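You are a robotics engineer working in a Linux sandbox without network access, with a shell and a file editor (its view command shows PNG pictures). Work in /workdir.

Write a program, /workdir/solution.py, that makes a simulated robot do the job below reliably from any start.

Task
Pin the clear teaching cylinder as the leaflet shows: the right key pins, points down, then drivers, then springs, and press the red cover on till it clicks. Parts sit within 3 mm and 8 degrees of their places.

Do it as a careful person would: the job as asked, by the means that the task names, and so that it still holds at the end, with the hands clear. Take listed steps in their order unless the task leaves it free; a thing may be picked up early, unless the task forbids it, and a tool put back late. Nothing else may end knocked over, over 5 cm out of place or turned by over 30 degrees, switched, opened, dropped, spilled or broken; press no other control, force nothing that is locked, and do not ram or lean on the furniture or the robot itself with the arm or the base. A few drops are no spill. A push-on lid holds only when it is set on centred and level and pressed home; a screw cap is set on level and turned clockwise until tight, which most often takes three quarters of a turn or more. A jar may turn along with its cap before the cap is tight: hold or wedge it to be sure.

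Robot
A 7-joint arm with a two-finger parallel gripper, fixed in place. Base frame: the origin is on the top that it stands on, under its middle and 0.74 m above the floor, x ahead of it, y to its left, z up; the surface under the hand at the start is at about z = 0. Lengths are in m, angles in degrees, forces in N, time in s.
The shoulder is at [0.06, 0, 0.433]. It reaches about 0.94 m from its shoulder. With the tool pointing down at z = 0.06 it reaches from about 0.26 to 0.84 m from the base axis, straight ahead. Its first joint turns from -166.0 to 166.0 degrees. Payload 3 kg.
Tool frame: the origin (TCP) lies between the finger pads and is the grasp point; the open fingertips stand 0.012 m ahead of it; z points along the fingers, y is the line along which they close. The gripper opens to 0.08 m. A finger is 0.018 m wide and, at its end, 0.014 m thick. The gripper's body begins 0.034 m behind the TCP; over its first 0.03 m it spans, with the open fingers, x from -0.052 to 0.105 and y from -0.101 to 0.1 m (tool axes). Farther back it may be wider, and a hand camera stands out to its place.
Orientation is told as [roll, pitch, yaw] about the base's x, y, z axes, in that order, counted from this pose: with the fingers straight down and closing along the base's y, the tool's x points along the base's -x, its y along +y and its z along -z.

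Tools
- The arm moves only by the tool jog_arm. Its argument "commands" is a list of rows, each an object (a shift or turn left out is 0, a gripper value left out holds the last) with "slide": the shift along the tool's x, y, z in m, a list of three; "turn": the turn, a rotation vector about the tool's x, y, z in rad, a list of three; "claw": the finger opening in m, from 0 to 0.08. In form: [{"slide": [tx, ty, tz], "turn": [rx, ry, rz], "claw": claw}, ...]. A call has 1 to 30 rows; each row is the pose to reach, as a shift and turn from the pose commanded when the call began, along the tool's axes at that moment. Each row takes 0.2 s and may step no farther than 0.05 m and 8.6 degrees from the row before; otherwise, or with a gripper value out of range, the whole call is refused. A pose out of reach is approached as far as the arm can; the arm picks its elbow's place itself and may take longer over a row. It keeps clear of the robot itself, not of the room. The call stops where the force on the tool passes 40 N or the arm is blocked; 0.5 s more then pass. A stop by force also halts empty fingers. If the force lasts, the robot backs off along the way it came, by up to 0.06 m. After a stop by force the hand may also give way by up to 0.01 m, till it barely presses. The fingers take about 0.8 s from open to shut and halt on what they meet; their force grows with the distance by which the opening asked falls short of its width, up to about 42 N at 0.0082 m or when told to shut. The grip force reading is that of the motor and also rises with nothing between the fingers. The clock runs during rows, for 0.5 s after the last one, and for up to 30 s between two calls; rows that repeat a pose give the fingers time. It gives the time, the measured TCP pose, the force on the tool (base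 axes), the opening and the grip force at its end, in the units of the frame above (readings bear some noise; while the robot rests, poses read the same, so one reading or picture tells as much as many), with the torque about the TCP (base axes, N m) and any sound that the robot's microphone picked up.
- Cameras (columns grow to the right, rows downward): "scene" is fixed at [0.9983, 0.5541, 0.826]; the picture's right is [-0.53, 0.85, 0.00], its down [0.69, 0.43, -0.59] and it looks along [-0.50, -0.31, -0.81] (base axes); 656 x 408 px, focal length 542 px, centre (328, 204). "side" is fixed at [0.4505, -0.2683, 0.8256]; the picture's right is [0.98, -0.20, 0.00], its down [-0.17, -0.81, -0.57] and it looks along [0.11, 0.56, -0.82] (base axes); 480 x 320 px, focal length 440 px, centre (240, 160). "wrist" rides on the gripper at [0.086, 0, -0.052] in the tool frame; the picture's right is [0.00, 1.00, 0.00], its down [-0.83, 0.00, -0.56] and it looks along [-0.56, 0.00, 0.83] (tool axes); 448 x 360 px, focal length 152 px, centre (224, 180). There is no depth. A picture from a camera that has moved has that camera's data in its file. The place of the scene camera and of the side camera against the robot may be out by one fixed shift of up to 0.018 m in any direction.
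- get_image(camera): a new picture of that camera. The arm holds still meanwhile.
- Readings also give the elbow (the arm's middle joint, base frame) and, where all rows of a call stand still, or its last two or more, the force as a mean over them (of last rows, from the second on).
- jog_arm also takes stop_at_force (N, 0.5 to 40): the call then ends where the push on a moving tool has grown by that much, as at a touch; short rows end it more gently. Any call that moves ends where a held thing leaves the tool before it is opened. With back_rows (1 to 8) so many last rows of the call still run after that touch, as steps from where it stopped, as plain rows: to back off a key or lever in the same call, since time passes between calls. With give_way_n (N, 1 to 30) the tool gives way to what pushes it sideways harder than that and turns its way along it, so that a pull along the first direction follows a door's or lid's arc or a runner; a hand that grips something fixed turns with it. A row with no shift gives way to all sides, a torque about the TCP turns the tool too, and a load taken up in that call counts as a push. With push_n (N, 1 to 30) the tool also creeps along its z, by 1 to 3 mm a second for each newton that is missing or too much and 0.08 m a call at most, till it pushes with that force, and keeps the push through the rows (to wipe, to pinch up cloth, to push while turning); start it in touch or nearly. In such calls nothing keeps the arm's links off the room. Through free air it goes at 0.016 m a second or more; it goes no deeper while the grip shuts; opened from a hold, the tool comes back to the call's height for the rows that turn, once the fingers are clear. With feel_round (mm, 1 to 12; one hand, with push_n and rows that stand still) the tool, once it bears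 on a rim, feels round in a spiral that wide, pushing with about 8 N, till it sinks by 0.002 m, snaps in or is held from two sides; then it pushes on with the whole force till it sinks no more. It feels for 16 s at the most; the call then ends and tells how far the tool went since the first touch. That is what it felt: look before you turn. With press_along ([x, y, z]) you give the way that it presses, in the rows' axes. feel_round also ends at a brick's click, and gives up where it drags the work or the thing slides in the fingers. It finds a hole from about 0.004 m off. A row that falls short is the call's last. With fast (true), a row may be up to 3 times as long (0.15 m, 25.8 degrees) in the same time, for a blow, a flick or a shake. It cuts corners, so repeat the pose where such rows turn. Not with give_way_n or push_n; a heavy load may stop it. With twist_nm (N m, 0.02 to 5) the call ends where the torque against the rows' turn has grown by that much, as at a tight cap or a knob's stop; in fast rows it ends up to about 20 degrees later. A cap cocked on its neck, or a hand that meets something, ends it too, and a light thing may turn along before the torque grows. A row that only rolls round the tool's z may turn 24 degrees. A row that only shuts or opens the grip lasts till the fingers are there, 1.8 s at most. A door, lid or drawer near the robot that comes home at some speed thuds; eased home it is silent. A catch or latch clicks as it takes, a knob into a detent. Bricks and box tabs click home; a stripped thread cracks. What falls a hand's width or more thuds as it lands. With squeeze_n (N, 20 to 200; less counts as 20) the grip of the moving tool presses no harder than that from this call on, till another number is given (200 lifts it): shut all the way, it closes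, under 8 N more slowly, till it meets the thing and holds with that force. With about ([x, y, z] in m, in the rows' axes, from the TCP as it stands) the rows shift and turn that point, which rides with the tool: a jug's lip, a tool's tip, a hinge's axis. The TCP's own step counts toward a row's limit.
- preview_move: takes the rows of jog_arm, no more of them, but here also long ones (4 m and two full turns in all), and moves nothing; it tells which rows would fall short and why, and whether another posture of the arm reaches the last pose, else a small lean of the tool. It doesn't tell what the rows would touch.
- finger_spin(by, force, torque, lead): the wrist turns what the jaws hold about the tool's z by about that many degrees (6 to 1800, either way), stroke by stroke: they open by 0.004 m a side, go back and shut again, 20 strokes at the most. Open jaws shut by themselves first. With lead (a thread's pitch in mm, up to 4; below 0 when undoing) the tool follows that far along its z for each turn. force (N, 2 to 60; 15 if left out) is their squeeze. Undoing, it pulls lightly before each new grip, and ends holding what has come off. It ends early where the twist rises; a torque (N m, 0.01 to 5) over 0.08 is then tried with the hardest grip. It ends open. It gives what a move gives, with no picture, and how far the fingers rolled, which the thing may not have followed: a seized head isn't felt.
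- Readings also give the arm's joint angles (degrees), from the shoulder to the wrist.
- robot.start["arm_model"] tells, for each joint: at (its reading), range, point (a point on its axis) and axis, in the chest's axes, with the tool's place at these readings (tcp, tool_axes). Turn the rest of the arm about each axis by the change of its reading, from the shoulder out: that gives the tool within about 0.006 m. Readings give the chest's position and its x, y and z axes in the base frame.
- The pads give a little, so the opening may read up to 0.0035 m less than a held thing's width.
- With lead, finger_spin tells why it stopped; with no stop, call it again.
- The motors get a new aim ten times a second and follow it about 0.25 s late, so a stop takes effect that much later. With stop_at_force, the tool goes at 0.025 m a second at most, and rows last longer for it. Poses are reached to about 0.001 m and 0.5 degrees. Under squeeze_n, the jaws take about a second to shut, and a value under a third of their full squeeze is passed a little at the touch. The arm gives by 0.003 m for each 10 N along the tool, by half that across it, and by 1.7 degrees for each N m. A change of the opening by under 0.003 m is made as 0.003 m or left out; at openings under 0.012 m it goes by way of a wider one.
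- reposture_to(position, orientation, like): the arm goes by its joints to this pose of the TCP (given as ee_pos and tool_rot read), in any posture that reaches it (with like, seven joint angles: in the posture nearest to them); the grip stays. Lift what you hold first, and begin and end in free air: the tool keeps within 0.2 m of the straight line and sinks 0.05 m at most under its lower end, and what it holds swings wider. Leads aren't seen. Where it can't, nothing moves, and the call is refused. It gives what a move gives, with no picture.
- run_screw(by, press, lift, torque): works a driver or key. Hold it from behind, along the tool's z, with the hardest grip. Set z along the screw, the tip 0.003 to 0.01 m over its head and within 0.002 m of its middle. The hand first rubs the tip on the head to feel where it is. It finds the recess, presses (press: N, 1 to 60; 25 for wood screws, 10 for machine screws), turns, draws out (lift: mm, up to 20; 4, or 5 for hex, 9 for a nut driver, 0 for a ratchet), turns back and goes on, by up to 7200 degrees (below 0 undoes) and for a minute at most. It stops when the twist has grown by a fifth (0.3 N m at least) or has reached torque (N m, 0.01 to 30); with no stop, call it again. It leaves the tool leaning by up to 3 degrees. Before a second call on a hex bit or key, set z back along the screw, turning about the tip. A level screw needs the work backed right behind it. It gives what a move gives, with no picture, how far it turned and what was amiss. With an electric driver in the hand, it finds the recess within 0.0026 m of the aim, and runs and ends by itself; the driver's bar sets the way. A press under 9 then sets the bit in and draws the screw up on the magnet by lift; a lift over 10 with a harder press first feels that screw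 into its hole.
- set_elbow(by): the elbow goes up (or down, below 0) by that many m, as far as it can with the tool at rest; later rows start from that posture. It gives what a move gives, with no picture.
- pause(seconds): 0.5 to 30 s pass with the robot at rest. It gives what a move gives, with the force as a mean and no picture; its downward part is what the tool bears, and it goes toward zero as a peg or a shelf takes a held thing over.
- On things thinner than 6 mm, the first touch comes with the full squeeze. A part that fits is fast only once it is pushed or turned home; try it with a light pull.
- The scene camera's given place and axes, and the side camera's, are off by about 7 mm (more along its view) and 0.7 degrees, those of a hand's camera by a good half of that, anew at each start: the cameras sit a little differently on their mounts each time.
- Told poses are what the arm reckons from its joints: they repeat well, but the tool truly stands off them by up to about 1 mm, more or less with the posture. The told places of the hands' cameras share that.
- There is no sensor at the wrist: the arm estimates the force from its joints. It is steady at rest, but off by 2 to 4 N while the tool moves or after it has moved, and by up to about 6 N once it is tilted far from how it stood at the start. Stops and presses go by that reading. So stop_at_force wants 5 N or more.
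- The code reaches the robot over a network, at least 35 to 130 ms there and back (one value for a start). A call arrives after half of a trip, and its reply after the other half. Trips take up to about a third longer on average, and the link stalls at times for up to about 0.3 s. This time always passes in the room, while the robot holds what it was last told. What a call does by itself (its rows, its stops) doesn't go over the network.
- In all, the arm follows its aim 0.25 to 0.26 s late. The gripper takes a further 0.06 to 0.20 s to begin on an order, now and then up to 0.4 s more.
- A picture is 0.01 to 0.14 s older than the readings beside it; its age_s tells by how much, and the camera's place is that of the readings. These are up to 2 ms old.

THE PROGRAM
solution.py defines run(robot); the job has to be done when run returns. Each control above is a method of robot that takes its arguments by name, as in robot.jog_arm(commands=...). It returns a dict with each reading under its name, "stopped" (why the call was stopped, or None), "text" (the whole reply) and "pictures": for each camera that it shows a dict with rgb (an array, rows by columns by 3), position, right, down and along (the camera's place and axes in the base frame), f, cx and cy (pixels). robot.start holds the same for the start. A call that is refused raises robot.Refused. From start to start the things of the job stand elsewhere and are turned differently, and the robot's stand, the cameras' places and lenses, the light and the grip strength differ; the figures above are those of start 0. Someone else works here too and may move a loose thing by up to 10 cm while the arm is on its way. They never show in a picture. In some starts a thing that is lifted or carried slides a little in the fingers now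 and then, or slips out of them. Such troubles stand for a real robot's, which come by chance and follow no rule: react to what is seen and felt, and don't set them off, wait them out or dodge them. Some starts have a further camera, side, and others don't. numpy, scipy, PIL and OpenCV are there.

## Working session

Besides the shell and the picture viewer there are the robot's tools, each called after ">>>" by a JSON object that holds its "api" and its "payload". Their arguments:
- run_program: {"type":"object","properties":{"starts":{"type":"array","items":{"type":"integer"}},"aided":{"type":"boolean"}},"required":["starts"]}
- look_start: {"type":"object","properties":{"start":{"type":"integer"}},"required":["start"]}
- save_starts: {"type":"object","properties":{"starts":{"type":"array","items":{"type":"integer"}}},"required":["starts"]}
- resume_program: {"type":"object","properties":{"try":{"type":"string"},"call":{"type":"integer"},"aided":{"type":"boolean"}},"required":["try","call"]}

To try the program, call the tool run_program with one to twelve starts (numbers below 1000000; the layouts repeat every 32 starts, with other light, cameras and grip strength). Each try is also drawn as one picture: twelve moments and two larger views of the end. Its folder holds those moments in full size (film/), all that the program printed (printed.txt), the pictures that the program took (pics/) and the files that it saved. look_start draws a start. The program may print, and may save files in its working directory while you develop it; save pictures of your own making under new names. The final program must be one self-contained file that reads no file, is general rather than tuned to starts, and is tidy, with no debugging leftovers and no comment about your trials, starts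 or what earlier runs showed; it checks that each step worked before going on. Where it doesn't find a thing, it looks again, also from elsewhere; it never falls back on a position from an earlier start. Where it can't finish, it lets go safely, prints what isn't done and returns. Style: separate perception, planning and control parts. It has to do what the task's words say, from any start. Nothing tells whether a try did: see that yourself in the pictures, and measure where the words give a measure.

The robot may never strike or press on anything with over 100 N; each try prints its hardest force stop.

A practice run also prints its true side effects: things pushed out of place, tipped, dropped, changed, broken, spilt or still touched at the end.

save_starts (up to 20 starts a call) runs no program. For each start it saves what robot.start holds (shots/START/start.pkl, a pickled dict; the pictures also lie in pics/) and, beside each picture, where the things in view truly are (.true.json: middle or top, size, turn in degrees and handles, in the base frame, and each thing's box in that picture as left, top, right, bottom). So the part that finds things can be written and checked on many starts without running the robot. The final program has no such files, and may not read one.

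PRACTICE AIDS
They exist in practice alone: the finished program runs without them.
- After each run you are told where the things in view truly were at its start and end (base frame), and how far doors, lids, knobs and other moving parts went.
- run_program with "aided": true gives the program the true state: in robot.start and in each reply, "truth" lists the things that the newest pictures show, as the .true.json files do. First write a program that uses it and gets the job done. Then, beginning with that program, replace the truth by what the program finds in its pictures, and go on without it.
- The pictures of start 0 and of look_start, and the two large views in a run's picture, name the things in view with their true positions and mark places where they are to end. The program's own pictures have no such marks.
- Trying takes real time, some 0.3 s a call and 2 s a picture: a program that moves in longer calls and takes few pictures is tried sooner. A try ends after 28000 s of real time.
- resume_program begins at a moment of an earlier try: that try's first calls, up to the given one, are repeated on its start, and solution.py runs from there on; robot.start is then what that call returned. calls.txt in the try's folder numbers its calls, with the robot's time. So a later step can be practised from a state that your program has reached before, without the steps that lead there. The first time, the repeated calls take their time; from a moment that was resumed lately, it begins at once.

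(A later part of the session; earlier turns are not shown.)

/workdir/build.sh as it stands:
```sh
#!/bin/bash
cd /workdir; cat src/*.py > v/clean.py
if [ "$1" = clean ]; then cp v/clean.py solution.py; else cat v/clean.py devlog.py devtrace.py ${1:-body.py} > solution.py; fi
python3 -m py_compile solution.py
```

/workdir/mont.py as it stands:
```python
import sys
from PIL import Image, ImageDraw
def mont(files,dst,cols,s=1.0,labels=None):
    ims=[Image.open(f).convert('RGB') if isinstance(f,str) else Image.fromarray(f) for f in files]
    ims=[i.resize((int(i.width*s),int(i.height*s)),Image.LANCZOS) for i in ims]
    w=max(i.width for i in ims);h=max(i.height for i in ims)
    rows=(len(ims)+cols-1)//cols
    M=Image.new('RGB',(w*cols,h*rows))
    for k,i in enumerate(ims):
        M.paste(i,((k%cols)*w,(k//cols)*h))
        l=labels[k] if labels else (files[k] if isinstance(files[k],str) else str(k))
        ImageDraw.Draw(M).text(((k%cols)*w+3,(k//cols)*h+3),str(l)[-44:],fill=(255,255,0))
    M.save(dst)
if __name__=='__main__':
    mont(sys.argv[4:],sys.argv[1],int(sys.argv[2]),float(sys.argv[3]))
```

```bash
cd /workdir; P=runs/056_start218/pics; python3 mont.py v/a.png 3 1.0 $P/408_wrist.png $P/413_wrist.png $P/419_wrist.png $P/425_wrist.png $P/435_wrist.png $P/439_wrist.png $P/461_wrist.png $P/467_wrist.png $P/489_wrist.png; cat devtrace.py | head -60; cat body_x.py
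```

```text
import functools,traceback
OUT=open('out.txt','w');EX={}
def fmt(x):
    if isinstance(x,Part): return '%s%s(%s %.2f)'%(x.kind,'' if x.stands else '_%.0f'%np.degrees(np.arctan2(x.axis[1],x.axis[0]))+('' if x.lies else '^%.0f'%np.degrees(np.arcsin(x.axis[2])))+'?'*int(x.is_doubtful),' '.join('%.1f'%v for v in x.centre*1e3),x.score)
    if isinstance(x,Option): return ('roll' if x.stroke else 'pinch' if x.is_pinch else 'opt')+'[%s %s g%.0f]'%(fmt(x.part),fmt(x.pose),x.gap*1e3)
    if isinstance(x,Pose): return 'P(%s|%.0f %.0f %.0f)'%(' '.join('%.1f'%v for v in x.p*1e3),*np.degrees([x.yaw,x.pitch,x.roll]))
    if isinstance(x,Flat): return 'F(%.1f %.1f %.1f)'%(x.x*1e3,x.y*1e3,np.degrees(x.yaw))
    if isinstance(x,Solid): return 'S(%s|%s)'%(' '.join('%.1f'%v for v in x.centre*1e3),' '.join('%.1f'%v for v in Rotation.from_matrix(x.axes).as_euler('xyz',degrees=True)))
    if isinstance(x,(list,tuple)): return '['+' '.join(map(fmt,x))+']' if len(x)<4 and not any(isinstance(y,dict) for y in x) else '[%d]'%len(x)
    if isinstance(x,(View,Bench)): return ''
    if isinstance(x,float): return '%.4f'%x
    return str(x)[:60]
def say(*a): print(*a,file=OUT,flush=True)
DEPTH=[];QUIET=('release',)
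def trace(cls,name,spy,quiet=False):
    f=getattr(cls,name)
    @functools.wraps(f)
    def g(self,*a,**k):
        DEPTH.append(name);spy.tag='/'.join(DEPTH);n=spy.n
        try: r=f(self,*a,**k)
        finally: DEPTH.pop();spy.tag='/'.join(DEPTH)
        if not(quiet and (r or name in QUIET or DEPTH[-1:]==['lower'])): say(' '*len(DEPTH)+name,'#%d-%d'%(n,spy.n),*map(fmt,a[:0 if name in('bear_down','see_held_cover') else 9]),'->',fmt(r),*EXTRA.get(name,lambda *_:())(self,spy,a,r))
        return r
    setattr(cls,name,g)
def near_truth(spy,p):
    T=spy.truth or []
    if not T: return None
    return min(T,key=lambda t:np.linalg.norm(np.array(t['centre'])-p))
def x_app(j,spy,a,r):
    t=r and near_truth(spy,r.part.centre)
    return ('err',((r.part.centre-t['centre'])@r.pose.axes*1e3).round(1),t['name'][:6]) if t else ()
def x_sur(j,spy,a,r):
    b=j.bench;f=lambda p:p and (f(p.flat) if isinstance(p,Solid) else (p.x,p.y,p.yaw))
    EX.update(mount=j.arm.mount,cyl=f(b.cylinder),leaflet=f(b.leaflet),trays=[f(t) for t in b.trays],strips=[f(t) for t in b.strips]);EX.setdefault('cover',f(b.cover))
    return [fmt(b.cylinder),fmt(b.cover),len(b.trays),len(b.strips),*map(fmt,b.parts)]
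def x_cyl(j,spy,a,r):
    T=[t for t in spy.truth or [] if t['centre'][2]>.135 and j.arm.gap<.016]
    return [fmt(j.bench.cylinder),*['inhand %s tilt %s'%((j.arm.pose.local(t['centre'])*1e3).round(1),t['tilt']) for t in T]]
def x_arm(arm,spy,a,r): return [fmt(arm.pose),arm.reading['force'],re.sub('stopped in row .*?: |the force on the tool changed.*|; the comm.*','',str(arm.reading['stopped']))[:70]]
def tcover(spy):
    T=[t for t in spy.truth or [] if 'cover' in t['name']]
    return ['true %s yaw %s tilt %s z %s'%(t['centre'],t['yaw'],t['tilt'],t['foot_top_z']) for t in T]
def x_cov(j,spy,a,r): return [fmt(j.bench.cover)]+tcover(spy)
def x_held(j,spy,a,r):
    s=j.arm.pose.carrying(r);c=j.bench.cylinder
    return ['same'*(r is a[0]),'on cyl',fmt(Solid(c.local(s.centre),c.axes.T@s.axes)),fmt(s)]+tcover(spy)
EXTRA=dict(approach_cover=x_cov,find_cover=x_cov,drag_cover=x_cov,see_held_cover=x_held,centre_on=x_arm,bear_down=x_arm,approach=x_app,survey=x_sur,check_cylinder=x_cyl,feel_round=x_arm,lower=x_arm,move=x_arm)
def setup(robot):
    spy=Spy(robot)
    for n,f in list(vars(Job).items()):
        if callable(f) and n not in('__init__','planner','holds','work','candidates','wanted','is_ready'): trace(Job,n,spy,n in('travel','rise','choose','lift','release','hover'))
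    trace(Arm,'bear_down',spy);trace(Arm,'lower',spy,True);trace(Arm,'move',spy,True)
    return spy
def dev_run(robot,main):
    spy=setup(robot)
    try: main(spy)
    except Exception: say(traceback.format_exc());print(traceback.format_exc()[-600:])
    finally: save_log(EX)
main=run
_survey=Job.survey;CNT=[0]
def survey(self,shots):
    CNT[0]+=1
    if CNT[0]>11: raise GaveUp('dev limit')
    return _survey(self,shots)
Job.survey=survey
def run(robot): CNT[0]=0;dev_run(robot,main)
```

View /workdir/v/a.png

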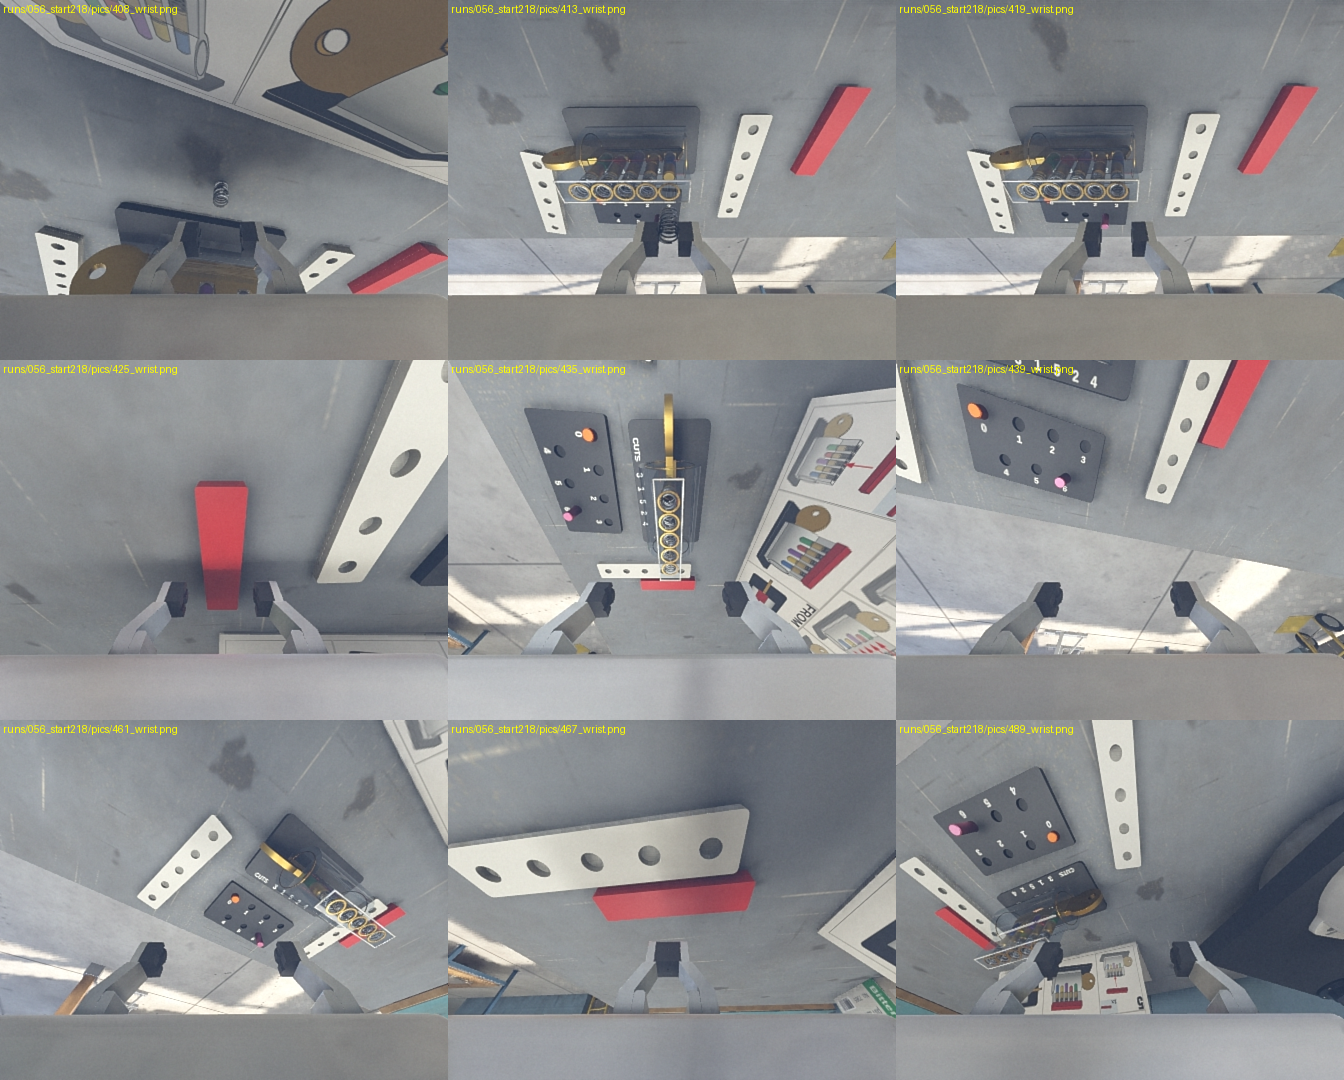

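```bash
cd /workdir; python3 mont.py v/a.png 4 0.74 runs/056_start220/pics/{518,525,530,535,540,544,549,558}_wrist.png runs/056_start221/pics/{477,489,494,502,507,512,518,537}_wrist.png; cat src/b_view.py; ./build.sh body_u.py
```

```text
# =============================================================================
# Perception
# =============================================================================

def read_pixels(image, pixels):
    """An image's values at fractional pixels; zero outside it."""
    pixels = np.atleast_2d(np.clip(pixels, -10, 1e4)).astype(np.float32)
    rows = pixels.reshape(-1, *pixels.shape[-2:])
    values = cv2.remap(image, rows[..., 0], rows[..., 1], cv2.INTER_LINEAR)
    return values.reshape(pixels.shape[:-1] + image.shape[2:])


class View:
    """A picture with its camera.  `mount` corrects the told place and axes."""

    def __init__(self, picture, mount=None, hidden=None):
        self.rgb = np.ascontiguousarray(picture["rgb"], dtype=np.float32)
        u, _, vt = np.linalg.svd(np.array([picture[k] for k in ("right", "down", "along")]).T)
        self.told = np.array(picture["position"], float), u @ vt
        self.f = picture["f"]
        self.centre = np.array([picture["cx"], picture["cy"]]) - 0.5
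        self.free = np.ones(self.rgb.shape[:2], np.float32)
        if hidden is not None:
            self.free[hidden] = 0.0
        self.set_mount(np.zeros(6) if mount is None else mount)

    def set_mount(self, mount):
        origin, axes = self.told
        self.origin = origin + axes @ mount[:3]
        self.axes = axes @ Rotation.from_rotvec(mount[3:]).as_matrix()

    def project(self, points):
        local = (np.asarray(points) - self.origin) @ self.axes
        return local[..., :2] / np.maximum(local[..., 2:], 1e-4) * self.f + self.centre

    def rays(self, pixels):
        xy = (np.asarray(pixels, float) - self.centre) / self.f
        return np.concatenate([xy, np.ones_like(xy[..., :1])], -1) @ self.axes.T

    def on_level(self, pixels, z):
        rays = self.rays(pixels)
        return self.origin + rays * (z - self.origin[2]) / np.minimum(rays[..., 2:], -1e-3)

    def scale(self, point):
        """Pixels for each metre at a point."""
        return self.f / max((point - self.origin) @ self.axes[:, 2], 1e-3)

    def sample(self, image, points):
        """The values of a picture-sized array where the points appear; zero outside."""
        return read_pixels(image, self.project(points))

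    def sees(self, points):
        return self.sample(self.free, points) > 0.99

    def hide(self, points):
        """Mask the part of the picture that a convex thing with these corners takes up."""
        depths = (points - self.origin) @ self.axes[:, 2] - 0.01
        cuts = [a + (b - a) * da / (da - db)
                for (a, da), (b, db) in itertools.combinations(zip(points, depths), 2) if da * db < 0]
        corners = np.array(list(points[depths > 0]) + cuts)
        if len(corners) > 2:
            cv2.fillConvexPoly(self.free, cv2.convexHull(np.round(self.project(corners)).astype(np.int32)), 0.0)

    @property
    def white(self):
        return self.rgb.min(2)

    @property
    def grey(self):
        return self.rgb.mean(2)

    @property
    def brass(self):
        return self.rgb @ np.array([0.7, 0.3, -1.0], np.float32)

    @cached_property
    def tint(self):
        """Colour as a plane vector: its direction is the hue, its length the saturation."""
        tint = self.rgb @ np.float32([[1, 0], [-0.5, 0.866], [-0.5, -0.866]])
        grey = self.grey
        levels, sample = grey[self.free > 0][::5], tint[self.free > 0][::5]
        bands = np.array_split(np.argsort(levels), 6)[:5]
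        for channel in (0, 1):  # most things are grey: take off the cast that they have at each brightness
            tint[..., channel] -= np.interp(grey, [np.median(levels[band]) for band in bands],
                                            [np.median(sample[band, channel]) for band in bands])
        return tint / (self.rgb.max(2, keepdims=True) + 10)

    @property
    def sharpness(self):
        """One for a sharp picture; less for a soft one, in which thin lines come out faint."""
        fine, coarse = (np.hypot(*np.gradient(blur(self.grey, sigma))) for sigma in (0.5, 2.0))
        edges = (coarse > np.percentile(coarse, 97)) & (fine >= 0.9 * cv2.dilate(fine, np.ones((3, 3))))
        return float(np.clip(np.median(fine[edges] / coarse[edges]) - 1.4, 0.45, 1.0))

    @cached_property
    def wire(self):
        """High where thin dark and bright lines lie close together, as in a spring."""
        tone, disc = np.log(self.grey + 10), cv2.getStructuringElement(cv2.MORPH_ELLIPSE, (5, 5))
        lines = cv2.morphologyEx(tone, cv2.MORPH_CLOSE, disc) - cv2.morphologyEx(tone, cv2.MORPH_OPEN, disc)
        grain = np.median(lines[self.free > 0])
        return np.tanh(np.maximum(blur(lines, 0.6) - grain, 0) / ((0.06 + 2.5 * grain) * self.sharpness))

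    def evidence(self, kind):
        """From 0 to 1, how much each pixel looks like a part of that kind."""
        if kind == "spring":
            return self.wire
        along, across = np.moveaxis(self.tint @ turn("z", np.radians(HUE[kind]))[:2, :2], 2, 0)
        return np.tanh(np.maximum(along - 0.7 * np.abs(across), 0) / 0.3).astype(np.float32)


def blur(image, sigma):
    return cv2.GaussianBlur(image, (0, 0), sigma)


class Chart:
    """A square patch of a level plane, on which pictures are laid out as seen from above."""

    def __init__(self, centre, half, cell):
        self.cell = cell
        self.corner = np.asarray(centre[:2]) - half
        steps = np.arange(int(2 * half / cell) + 1) * cell
        self.x, self.y = np.meshgrid(self.corner[0] + steps, self.corner[1] + steps)

    def points(self, z):
        return np.stack([self.x, self.y, np.full_like(self.x, z)], -1)

    def lay_out(self, view, image, z):
        return view.sample(image, self.points(z))

    def read(self, chart, points):
        cells = (points[:, :2] - self.corner) / self.cell
        return ndimage.map_coordinates(chart, cells.T[::-1], order=1)

    def mean_over(self, chart, local, yaw):
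        """At each cell, the chart's mean over a pattern of points turned by yaw."""
        cells = np.round((local @ turn("z", yaw).T)[:, :2] / self.cell).astype(int)
        reach = np.abs(cells).max()
        kernel = np.zeros((2 * reach + 1, 2 * reach + 1), np.float32)
        np.add.at(kernel, (cells[:, 1] + reach, cells[:, 0] + reach), 1.0 / len(cells))
        return cv2.filter2D(chart, -1, kernel, borderType=cv2.BORDER_CONSTANT)

    def best_places(self, score_at, yaws, count, apart):
        """The best (score, place) pairs, no two of them nearer than `apart`."""
        best = np.full(self.x.shape, -np.inf, np.float32)
        best_yaw = np.zeros_like(best)
        for yaw in yaws:
            score = score_at(yaw)
            best_yaw[score > best] = yaw
            best = np.maximum(best, score)
        places = []
        for _ in range(count):
            i = np.unravel_index(best.argmax(), best.shape)
            places.append((float(best[i]), Flat(self.x[i], self.y[i], float(best_yaw[i]))))
            best[np.hypot(self.x - self.x[i], self.y - self.y[i]) < apart] = -np.inf
        return places


def rectangle_rim(size, spacing, corner=0.002):
    """Points along a rectangle's sides, and the outward normals there."""
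    points, normals = [], []
    for axis, sign in itertools.product((0, 1), (-1, 1)):
        reach = size[1 - axis] / 2 - corner
        for along in np.linspace(-reach, reach, max(3, int(2 * reach / spacing))):
            point, normal = np.zeros(3), np.zeros(3)
            point[axis], point[1 - axis], normal[axis] = sign * size[axis] / 2, along, sign
            points.append(point)
            normals.append(normal)
    return np.array(points), np.array(normals)


def ridge_offsets(profiles, step, width, reach):
    """Offset and strength of the brightest line that crosses each profile."""
    sigma = width / step
    return peak_offsets(-ndimage.gaussian_filter1d(profiles, sigma, axis=1, order=2) * sigma ** 2,
                        step, reach)


def peak_offsets(response, step, reach):
    """Offset from the middle and height of each row's peak; no height if it has none."""
    middle, span = response.shape[1] // 2, int(round(reach / step))
    index = response[:, middle - span:middle + span + 1].argmax(1) + middle - span
    before, peak, after = (response[np.arange(len(index)), index + k] for k in (-1, 0, 1))
    fine = np.clip(0.5 * (before - after) / np.minimum(before - 2 * peak + after, -1e-6), -1, 1)
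    return (index - middle + fine) * step, np.where((peak >= before) & (peak >= after), peak, 0.0)


@dataclass
class Marks:
    """Pixels at which the lines of a model were found, with the lines' normals."""
    local: np.ndarray
    pixels: np.ndarray
    normals: np.ndarray

    @staticmethod
    def found(view, local, points, normals, tangents, offsets, good):
        along = view.project(points + 1e-4 * tangents) - view.project(points)
        across = unit(np.stack([along[:, 1], -along[:, 0]], 1) + 1e-12)
        pixels = view.project(points + offsets[:, None] * normals)
        return Marks(local[good], pixels[good], across[good])

    def misses(self, view, points):
        return ((view.project(points) - self.pixels) * self.normals).sum(1)


def robust_fit(residuals, start, scale=0.3):
    return least_squares(residuals, start, loss="cauchy", f_scale=scale, x_scale=1e-3, max_nfev=60).x


def outline(view, solid, corners, spacing):
    """Points of a convex thing (its own frame) on its outline in a view, and the normals there."""
    pixels = view.project(solid.at(corners))
    hull = cv2.convexHull(pixels.astype(np.float32), returnPoints=False)[:, 0]
    sides = pixels[np.roll(hull, -1)] - pixels[hull]
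    ends = np.r_[0, np.cumsum(np.linalg.norm(sides, axis=1))]
    along = np.interp(np.linspace(0, ends[-1], int(np.clip(ends[-1] / spacing, 24, 300)), endpoint=False),
                      ends, np.arange(len(ends)))
    side, share = along.astype(int), (along % 1)[:, None]
    return (corners[hull[side]] * (1 - share) + corners[np.roll(hull, -1)[side]] * share,
            unit(sides[side, ::-1] * [1, -1] + 1e-12))


def mark_outline(view, image, solid, corners, reach):
    """Find where an image falls off across a thing's outline; also how many points were in sight."""
    step = 0.25
    local, normals = outline(view, solid, corners, 2.0)
    pixels = view.project(solid.at(local))
    lines = pixels[:, None] + np.arange(-reach - 2, reach + 2.1, step)[None, :, None] * normals[:, None]
    falls = -ndimage.gaussian_filter1d(read_pixels(image, lines), 0.7 / step, axis=1, order=1) / step
    offsets, strength = peak_offsets(falls, step, reach)
    seen = (read_pixels(view.free, lines) > 0.99).all(1)
    good = seen & (strength > 4.0)
    return Marks(local[good], (pixels + offsets[:, None] * normals)[good], normals[good]), seen.sum()


def fit_outline(views, stages, guess, corners, leeway):
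    """A convex thing near a guess, and by how many pixels each point of its outline is missed.

    The guess may be off by about `leeway` along and about its axes.  Each stage gives the
    views' images, how far from the outline to search in them, and the size of a fair miss.
    """
    def misses(x):
        solid = guess.changed(x * leeway)
        return np.concatenate([m.misses(view, solid.at(m.local)) for view, (m, _) in zip(views, found)])

    x = np.zeros(6)
    for images, reach, scale in stages:
        found = [mark_outline(view, image, guess.changed(x * leeway), corners, reach)
                 for view, image in zip(views, images)]
        if sum(len(marks.local) for marks, _ in found) < 20:
            return guess, np.array([np.inf])
        for _ in range(3):
            weights = 1 / np.hypot(1, misses(x) / scale)
            x = least_squares(lambda x: np.r_[weights * misses(x), x], x).x
    unmarked = sum(seen - len(marks.local) for marks, seen in found)
    return guess.changed(x * leeway), np.r_[np.abs(misses(x)), [np.inf] * unmarked]


def hand_view(picture, pose, gap, mount):
    """A view from the hand camera, placed by the tool's pose, with the palm and the fingers masked."""
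    def seated(origin, axes):
        return dict(picture, position=origin, right=axes[:, 0], down=axes[:, 1], along=axes[:, 2])

    bare = View(seated(CAMERA_PLACE, CAMERA_AXES), mount)
    hidden = np.zeros(bare.free.shape, np.uint8)
    hidden[int(bare.project([0.022, 0.0, -0.032])[1]):] = 1
    for side in (-1, 1):
        for part in (FINGER[:, 2] > -0.0091, FINGER[:, 2] < -0.0089):
            corners = bare.project((FINGER[part] + [0, gap / 2, 0]) * [1, side, 1])
            cv2.fillConvexPoly(hidden, cv2.convexHull(np.round(corners).astype(np.int32)), 1)
    margin = 5 if mount.any() else 15
    return View(seated(pose.at(CAMERA_PLACE), pose.axes @ CAMERA_AXES), mount,
                cv2.dilate(hidden, np.ones((margin, margin), np.uint8)) > 0)
```

View /workdir/v/a.png

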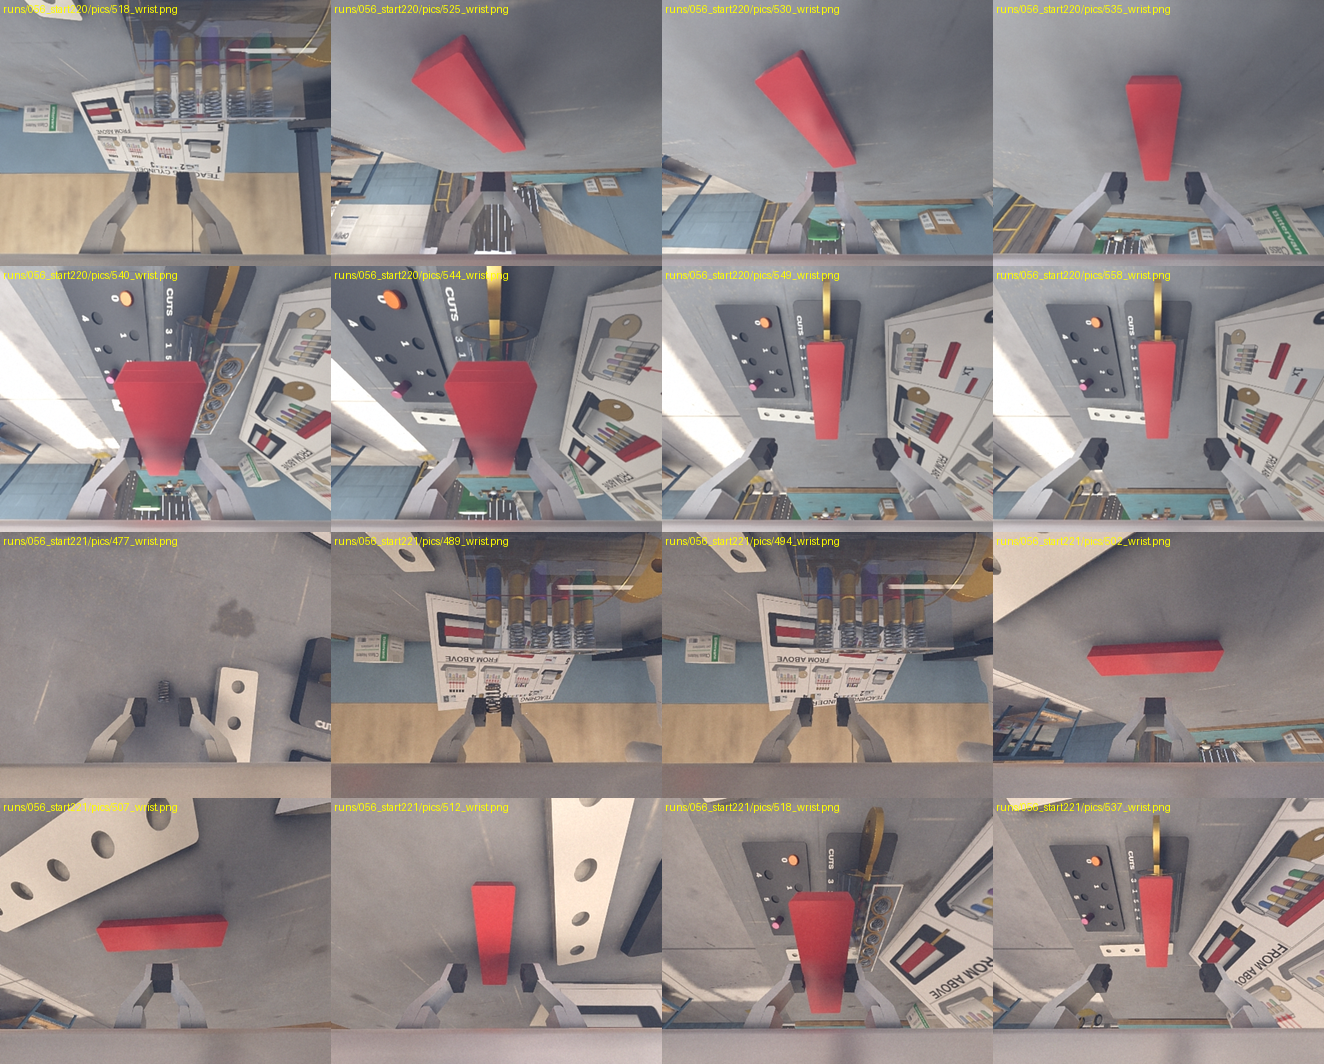

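>>> {"api": "resume_program", "payload": {"try": "056_start218", "call": 393, "aided": true}}

```text
start 218: the program ran to its end; ended at 1570 s after 504 calls; force stops 3, the hardest at 40 N; side effects: none; picture: runs/057_start218/film.png
truly, at the start (base frame, m): green key pin middle [0.579, 0.305, 0.014], turned 124.0 degrees; brass driver pin middle [0.422, -0.02, 0.015], turned 31.0 degrees; pin spring middle [0.661, 0.294, 0.016], turned 45.0 degrees; red key pin middle [0.485, 0.169, 0.015], turned 41.0 degrees; brass driver pin middle [0.4, 0.016, 0.015], turned 31.0 degrees; pin spring middle [0.632, 0.324, 0.016], turned 45.0 degrees; purple key pin middle [0.571, 0.081, 0.017], turned -179.0 degrees; brass driver pin middle [0.379, 0.052, 0.015], turned 31.0 degrees; pin spring middle [0.602, 0.354, 0.016], turned 45.0 degrees; yellow key pin middle [0.518, 0.197, 0.017], turned 41.0 degrees; brass driver pin middle [0.357, 0.088, 0.015], turned 31.0 degrees; pin spring middle [0.547, 0.345, 0.012], turned -114.0 degrees; blue key pin middle [0.525, 0.05, 0.016], turned -3.0 degrees; brass driver pin middle [0.336, 0.124, 0.015], turned 31.0 degrees; pin spring middle [0.364, 0.344, 0.012], turned -6.0 degrees; red spring cover middle [0.631, 0.484, 0.008], turned 132.0 degrees
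truly, at the end (base frame, m): green key pin middle [0.413, 0.25, 0.067], turned 101.0 degrees; brass driver pin middle [0.412, 0.249, 0.092], turned -35.0 degrees; pin spring middle [0.428, 0.265, 0.115], turned 124.0 degrees; red key pin middle [0.427, 0.264, 0.07], turned 58.0 degrees; brass driver pin middle [0.471, 0.309, 0.092], turned -40.0 degrees; pin spring middle [0.413, 0.25, 0.115], turned 131.0 degrees; purple key pin middle [0.442, 0.28, 0.064], turned -78.0 degrees; brass driver pin middle [0.457, 0.295, 0.092], turned 123.0 degrees; pin spring middle [0.442, 0.28, 0.115], turned 120.0 degrees; yellow key pin middle [0.457, 0.295, 0.069], turned 36.0 degrees; brass driver pin middle [0.442, 0.28, 0.092], turned 125.0 degrees; pin spring middle [0.457, 0.294, 0.115], turned 164.0 degrees; blue key pin middle [0.472, 0.309, 0.066], turned 108.0 degrees; brass driver pin middle [0.428, 0.264, 0.092], turned 124.0 degrees; pin spring middle [0.472, 0.309, 0.115], turned -23.0 degrees; red spring cover middle [0.596, 0.421, 0.008], turned 135.0 degrees
Traceback (most recent call last):
  File "solution.py", line 2447, in dev_run
    try: main(spy)
         ~~~~^^^^^
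  File "solution.py", line 2464, in main
    job.put_cover_on();job.stand_clear();print('done')
    ~~~~~~~~~~~~~~~~^^
  File "solution.py", line 2411, in g
    try: r=f(self,*a,**k)
           ~^^^^^^^^^^^^^
  File "solution.py", line 2336, in put_cover_on
    raise GaveUp("the cover could not be put on")
<run_path>.GaveUp: the cover could not be put on
```

```bash
cd /workdir; head -c 4500 runs/057_start218/out.txt; cat data.py; cat src/d_fix.py; grep -n "BOARD_Z\|COVER_" src/a_head.py src/m_plan.py
```

```text
  circle_cylinder #2-14 F(438.9 266.3 46.0) [] -> [4]
 find_cylinder #1-14 -> [4]
 tour #14-42 -> [10]
 survey #42-42 [14] -> None F(442.2 279.1 45.1) S(596.2 421.3 8.1|0.2 0.2 134.8) 1 2 orange(452.5 138.5 13.5 0.56) pink(568.0 174.0 22.5 0.33)
prepare #1-42 -> None
   approach_cover #42-46 P(601.5 425.5 29.5|38 -10 0) 0.0000 -> None None true [0.596, 0.421, 0.008] yaw 135.0 tilt 0 z [0.0, 0.016]
  drag_cover #42-46 P(601.5 425.5 29.5|38 -10 0) P(620.7 444.4 28.2|38 -1 0) -> None None true [0.596, 0.421, 0.008] yaw 135.0 tilt 0 z [0.0, 0.016]
  let_go #46-47 -> None
 move_cover #42-47 -> None
  tour #49-72 -> [9]
  survey #72-72 [9] -> None F(442.2 279.1 45.1) S(595.7 421.6 8.1|0.1 0.1 134.8) 1 2 orange(452.3 139.2 13.5 0.52) pink(569.3 175.4 22.5 0.38)
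 find_cover #47-72 -> None S(595.7 421.6 8.1|0.1 0.1 134.8) true [0.596, 0.421, 0.008] yaw 135.0 tilt 0 z [0.0, 0.016]
   approach_cover #72-76 P(601.0 425.7 29.5|38 -10 0) 0.0000 -> None None true [0.596, 0.421, 0.008] yaw 135.0 tilt 0 z [0.0, 0.016]
  drag_cover #72-76 P(601.0 425.7 29.5|38 -10 0) P(620.2 444.7 28.3|38 -1 0) -> None None true [0.596, 0.421, 0.008] yaw 135.0 tilt 0 z [0.0, 0.016]
  let_go #76-77 -> None
 move_cover #72-77 -> None
  tour #79-105 -> [10]
  survey #105-105 [10] -> None F(442.2 279.1 45.1) S(594.3 421.7 8.0|0.0 0.0 135.4) 1 2 orange(452.0 138.4 13.5 0.60) pink(567.4 173.4 22.5 0.31)
 find_cover #77-105 -> None S(594.3 421.7 8.0|0.0 0.0 135.4) true [0.596, 0.421, 0.008] yaw 135.0 tilt 0 z [0.0, 0.016]
   approach_cover #105-111 P(599.6 425.9 29.4|38 -10 0) 0.0000 -> None None true [0.596, 0.421, 0.008] yaw 135.0 tilt 0 z [0.0, 0.016]
  drag_cover #105-111 P(599.6 425.9 29.4|38 -10 0) P(618.8 444.8 28.2|38 -1 0) -> None None true [0.596, 0.421, 0.008] yaw 135.0 tilt 0 z [0.0, 0.016]
  let_go #111-112 -> None
 move_cover #105-112 -> None
  tour #114-137 -> [9]
  survey #137-137 [9] -> None F(442.2 279.1 45.1) S(595.9 421.3 9.0|0.1 -0.0 134.9) 1 2 orange(452.4 139.7 13.5 0.54) pink(566.7 173.2 22.5 0.33)
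 find_cover #112-137 -> None S(595.9 421.3 9.0|0.1 -0.0 134.9) true [0.596, 0.421, 0.008] yaw 135.0 tilt 0 z [0.0, 0.016]
   approach_cover #137-141 P(601.2 425.4 30.4|38 -10 0) 0.0000 -> None None true [0.596, 0.421, 0.008] yaw 135.0 tilt 0 z [0.0, 0.016]
  drag_cover #137-141 P(601.2 425.4 30.4|38 -10 0) P(620.4 444.4 29.2|38 -1 0) -> None None true [0.596, 0.421, 0.008] yaw 135.0 tilt 0 z [0.0, 0.016]
  let_go #141-142 -> None
 move_cover #137-142 -> None
  tour #144-166 -> [10]
  survey #166-166 [10] -> None F(442.2 279.1 45.1) S(596.0 421.3 8.3|0.2 0.1 134.8) 1 2 orange(452.7 138.6 13.5 0.56) pink(567.9 173.8 22.5 0.36)
 find_cover #142-166 -> None S(596.0 421.3 8.3|0.2 0.1 134.8) true [0.596, 0.421, 0.008] yaw 135.0 tilt 0 z [0.0, 0.016]
   approach_cover #166-170 P(601.4 425.5 29.7|38 -10 0) 0.0000 -> None None true [0.596, 0.421, 0.008] yaw 135.0 tilt 0 z [0.0, 0.016]
  drag_cover #166-170 P(601.4 425.5 29.7|38 -10 0) P(620.6 444.4 28.4|38 -1 0) -> None None true [0.596, 0.421, 0.008] yaw 135.0 tilt 0 z [0.0, 0.016]
  let_go #170-171 -> None
 move_cover #166-171 -> None
  tour #173-195 -> [9]
  survey #195-195 [9] -> None F(442.2 279.1 45.1) S(595.8 421.4 8.9|0.3 0.2 134.8) 1 2 orange(452.1 139.4 13.5 0.53) pink(569.4 175.4 22.5 0.37)
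 find_cover #171-195 -> None S(595.8 421.4 8.9|0.3 0.2 134.8) true [0.596, 0.421, 0.008] yaw 135.0 tilt 0 z [0.0, 0.016]
   approach_cover #195-199 P(601.1 425.6 30.3|38 -10 0) 0.0000 -> None None true [0.596, 0.421, 0.008] yaw 135.0 tilt 0 z [0.0, 0.016]
  drag_cover #195-199 P(601.1 425.6 30.3|38 -10 0) P(620.3 444.5 29.1|38 -1 0) -> None None true [0.596, 0.421, 0.008] yaw 135.0 tilt 0 z [0.0, 0.016]
  let_go #199-200 -> None
 move_cover #195-200 -> None
  tour #202-227 -> [10]
  survey #227-227 [10] -> None F(442.2 279.1 45.1) S(593.9 421.6 8.0|0.0 0.0 134.9) 1 2 orange(452.1 138.4 13.5 0.59) pink(567.1 173.2 22.5 0.30)
 find_cover #200-227 -> None S(593.9 421.6 8.0|0.0 0.0 134.9) true [0.596, 0.421, 0.008] yaw 135.0 tilt 0 z [0.0, 0.016]
   approach_cover #227-232 P(599.2 425.8 29.4|38 -10 0) 0.0000 -> None None true [0.596, 0.421, 0.008] yaw 135.0 tilt 0 z [0.0, 0.016]
  drag_cover #227-232 P(599.2 425.8 29.4|38 -10 0) P(618.4 444.7 28.2|38 -1 0) -> None None true [0.596, 0.421, 0.008] yaw 135.0 tilt 0 z [0.0, 0.016]
  let_go #232-233 -> None
 move_cover #227-233 -> None
  tour #235-258 -> [9]
  survey #258-258 [9] -> None F(442.2 279.1 45.1) S(595.8 421.6 8.6|-0.3 0.1 134.8) 1 2 orange(452.1 139from dev import *
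def tpose(p): r,pi,y=np.radians(p['tool_rot']);return Pose(np.array(p['ee_pos']),y,pi,r)
def hv(p,m): return hand_view(p,tpose(p),p['finger_gap'],m)
C=pickle.load(open('v/cals.pkl','rb'));F=pickle.load(open('v/fix.pkl','rb'))
C2=pickle.load(open('v/cals2.pkl','rb')) if os.path.exists('v/cals2.pkl') else {}
def tpart(t):
    k=t['name'].split()[0];k={'brass':'driver','pin':'spring'}.get(k,k)
    p=Part(k,np.array(t['centre']),score=1.)
    if t['tilt']>20: p.axis=heading(np.radians(t["yaw"]+90))
    return p
def tparts(T): return [tpart(t) for t in T if 'cover' not in t['name']]
def lev(p): return p and Solid(p.at([0,0,.008]),p.axes)
def survey(s):
    d,m,c=C[s];f=F[s];L,_=load(d)
    B=Bench(Flat(*c),Flat(*f['leaflet']),[Flat(*t) for t in f['trays']],[Flat(*t) for t in f['strips']],lev(Flat(*f['cover'])),tparts(truth(s)))
    W=[p for p in L if p['cam']=='wrist']
    V=[hv(p,m) for p in W]
    return B,V,W
def decoys(B):
    t=B.trays[0]
    if t.local([B.cylinder.x,B.cylinder.y,0])[1]<0: t=t.reversed()
    return [Part('orange',t.at([-.066,.027,.004+.0095])),Part('pink',t.at([.044,-.022,.004+.0185]))]
def full(s,run='011'):
    L,E=load(f'runs/{run}_start{s}')
    B=Bench(Flat(*E['cyl']),Flat(*E['leaflet']),[Flat(*t) for t in E['trays']],[Flat(*t) for t in E['strips']],None,tparts(truth(s)))
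    m,c=C2[s,run];B.cylinder=Flat(*c)
    return B,[p for p in L if p['cam']=='wrist'],m
def jobrun(run,s):
    L,E=load(f'runs/{run}_start{s}');f=lambda x:x and Flat(*x)
    return Bench(f(E['cyl']),f(E['leaflet']),[f(t) for t in E['trays']],[f(t) for t in E['strips']],lev(f(E.get('cover')))),L,E['mount']
def calls(L,a,b): return [p for p in L if a<p['call']<=b and p['cam']=='wrist']
def draw(v,parts,half=45,at=None):
    im=np.clip(v.rgb,0,255).astype(np.uint8);k=4;im=cv2.resize(im,None,fx=k,fy=k,interpolation=cv2.INTER_CUBIC)
    for p,c in zip(parts,((255,0,255),(0,255,0),(0,255,255))):
        pts=p.solid.at(p.corners()) if isinstance(p,Part) else p.at(COVER_CORNERS)
        cv2.polylines(im,[cv2.convexHull(((v.project(pts)+.5)*k).round().astype(np.int32))],True,c)
    x,y=(v.project(parts[0].centre if at is None else at)*k).astype(int);h=half*k
    im=cv2.copyMakeBorder(im,h,h,h,h,cv2.BORDER_CONSTANT);return im[max(y,0):y+2*h,max(x,0):x+2*h]
def bench_of(s):
    E=pickle.load(open('/workdir/v/benches.pkl','rb'))[s];f=lambda x:Flat(*x)
    B=Bench(f(E['cyl']),f(E['leaflet']),[f(t) for t in E['trays']],[f(t) for t in E['strips']],lev(f(E['cover'])));B.parts=decoys(B);return B
# ---- The leaflet, the tray and the strips -------------------------------------

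def on_leaflet(flat_points):
    """From (across, up from the middle) on the sheet to the leaflet's frame."""
    rise = flat_points[:, 1] + LEAFLET_SIZE[1] / 2
    return np.stack([flat_points[:, 0], rise * np.sin(LEAFLET_LEAN), rise * np.cos(LEAFLET_LEAN)], 1)


def find_leaflet(views, centre):
    """The place of the leaflet's lower edge: a pale sheet that faces the work."""
    rim, normals = rectangle_rim(LEAFLET_SIZE, 0.02, 0.02)
    papers = [cv2.morphologyEx(v.rgb[..., :2].mean(2), cv2.MORPH_CLOSE, np.ones((3, 3))) for v in views]

    def scores(places, band):
        cos, sin = np.cos(places[:, 2:]), np.sin(places[:, 2:])
        ends = []
        for local in (on_leaflet(rim - band * normals), on_leaflet(rim + band * normals)):
            ends.append(np.stack([places[:, :1] + cos * local[:, 0] - sin * local[:, 1],
                                  places[:, 1:2] + sin * local[:, 0] + cos * local[:, 1],
                                  local[:, 2] + 0 * cos], -1))
        total = 0.0
        for view, paper in zip(views, papers):
            inside, outside = (view.sample(paper, end) for end in ends)
            contrast = np.clip((inside - outside) / (inside + 1) / 0.2, -1, 1)
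            total = total + (contrast * view.sees(ends[0]) * view.sees(ends[1])).mean(1)
        return total

    steps = np.arange(-0.42, 0.421, 0.02)
    places = grid(steps, steps, np.radians(np.arange(0, 360, 6.0)))
    away = np.sum(places[:, :2] * np.c_[-np.sin(places[:, 2]), np.cos(places[:, 2])], 1)
    places = places[(away > 0.07) & (np.hypot(places[:, 0], places[:, 1]) < 0.42)] + [*centre[:2], 0]
    for band, keep in ((0.02, 12), (0.01, 4), (0.005, 1)):
        score = np.concatenate([scores(chunk, band) for chunk in np.array_split(places, len(places) // 5000 + 1)])
        best = places[np.argsort(-score)[:keep]]
        near = np.linspace(-band, band, 7)
        places = (best[:, None] + grid(near, near, near * 4)).reshape(-1, 3)
    return Flat(*best[0])


def leaflet_corners(place, margin=0.0):
    """The sheet's corners, with a margin on all sides but the lower."""
    signs = np.array([(-1, -1), (1, -1), (1, 1), (-1, 1)])
    return place.at(on_leaflet(signs * (LEAFLET_SIZE / 2 + margin) + [0, margin]))


def mosaic(views, chart, z):
    """The views' weighted median on a level plane, in which all that stands on it fades."""
    points = chart.points(z)
    colours = np.array([view.sample(view.rgb, points) for view in views])
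    weights = np.array([view.sees(points) * unit(points - view.origin)[..., 2] ** 4 for view in views])
    order = np.argsort(colours.mean(3), 0)
    shares = np.cumsum(np.take_along_axis(weights, order, 0), 0)
    middle = np.take_along_axis(order, (shares < shares[-1] / 2).sum(0)[None], 0)
    seen = shares[-1] > 1e-3
    return np.take_along_axis(colours, middle[..., None], 0)[0] * seen[..., None], seen


def find_boards(chart, contrast, size, count):
    """(score, place) of the rectangles in which a chart is higher than on each of their sides."""
    rim, normals = rectangle_rim(size, 0.004, 0.006)
    sides = [(normals == normal).all(1) for normal in np.unique(normals, axis=0)]
    smooth = blur(contrast, 0.7)

    def score_at(yaw):
        steps = [chart.mean_over(smooth, (rim - 0.004 * normals)[side], yaw)
                 - chart.mean_over(smooth, (rim + 0.004 * normals)[side], yaw) for side in sides]
        return np.prod(np.maximum(steps, 0), 0) ** 0.25

    def blurriness(x):
        inside, outside = (chart.read(smooth, Flat(x[0], x[1], 10 * x[2]).at(rim + band * normals))
                           for band in (-0.002, 0.002))
        return -np.mean(inside - outside)

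    boards = []
    for score, place in chart.best_places(score_at, np.radians(np.arange(0, 180, 3.0)), count, 0.07):
        start = np.array([place.x, place.y, place.yaw / 10])
        x = minimize(blurriness, start, method="Nelder-Mead",
                     options={"initial_simplex": start + 0.002 * np.eye(4, 3), "xatol": 1e-4}).x
        boards.append((score, Flat(x[0], x[1], 10 * x[2])))
    return boards


def find_holders(views, bench):
    """The places of the dark tray and of the pale strips.  Known places give way only to plain sight."""
    def updated(known, found):
        places = [place for score, place in found if score > (0.45 if known else 0.3)]
        return places if len(places) >= len(known) else known

    cylinder = bench.cylinder
    chart = Chart([cylinder.x, cylinder.y], 0.42, 0.003)
    rgb, seen = mosaic(views, chart, BOARD_Z)
    grey = rgb.mean(2) + 5
    tone = np.log(grey / np.median(grey[seen])) * seen
    off_plate = (np.abs(cylinder.local(chart.points(0))[..., :2] - [PLATE_X, 0]) > PLATE_SIZE / 2).any(2)
    trays = find_boards(chart, np.clip(-tone / 0.3, -0.3, 1) * off_plate, TRAY_SIZE, 1)
    strips = find_boards(chart, np.clip(tone / 0.4, -1, 1), STRIP_SIZE, 2)
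    return updated(bench.trays, trays), updated(bench.strips, strips)


src/a_head.py:30:BOARD_Z = 0.010                      # about the height of the plate, the tray and the strips
src/a_head.py:37:COVER_SIZE = np.array([0.131, 0.033, 0.016])
src/a_head.py:38:COVER_CORNERS = np.array(list(itertools.product((-1, 1), repeat=3))) * COVER_SIZE / 2
src/a_head.py:39:COVER_WALL = 0.003
src/a_head.py:40:COVER_SEAT_Z = 0.129                 # its middle, once it is down over the cylinder's top
src/a_head.py:217:    return COVER_SIZE[np.abs(direction @ cover.axes).argmax()]
src/a_head.py:251:    rim = cylinder.local(cover.at(COVER_CORNERS[::2]))
src/a_head.py:285:                floor = SOCKET_Z if index and not part.lies else BOARD_Z
src/m_plan.py:201:COVER_SURFACE = box_surface(-COVER_SIZE / 2, COVER_SIZE / 2, 0.011)
src/m_plan.py:206:    return np.r_[finger_points(COVER_SIZE[1]), held.at(COVER_SURFACE)]
```

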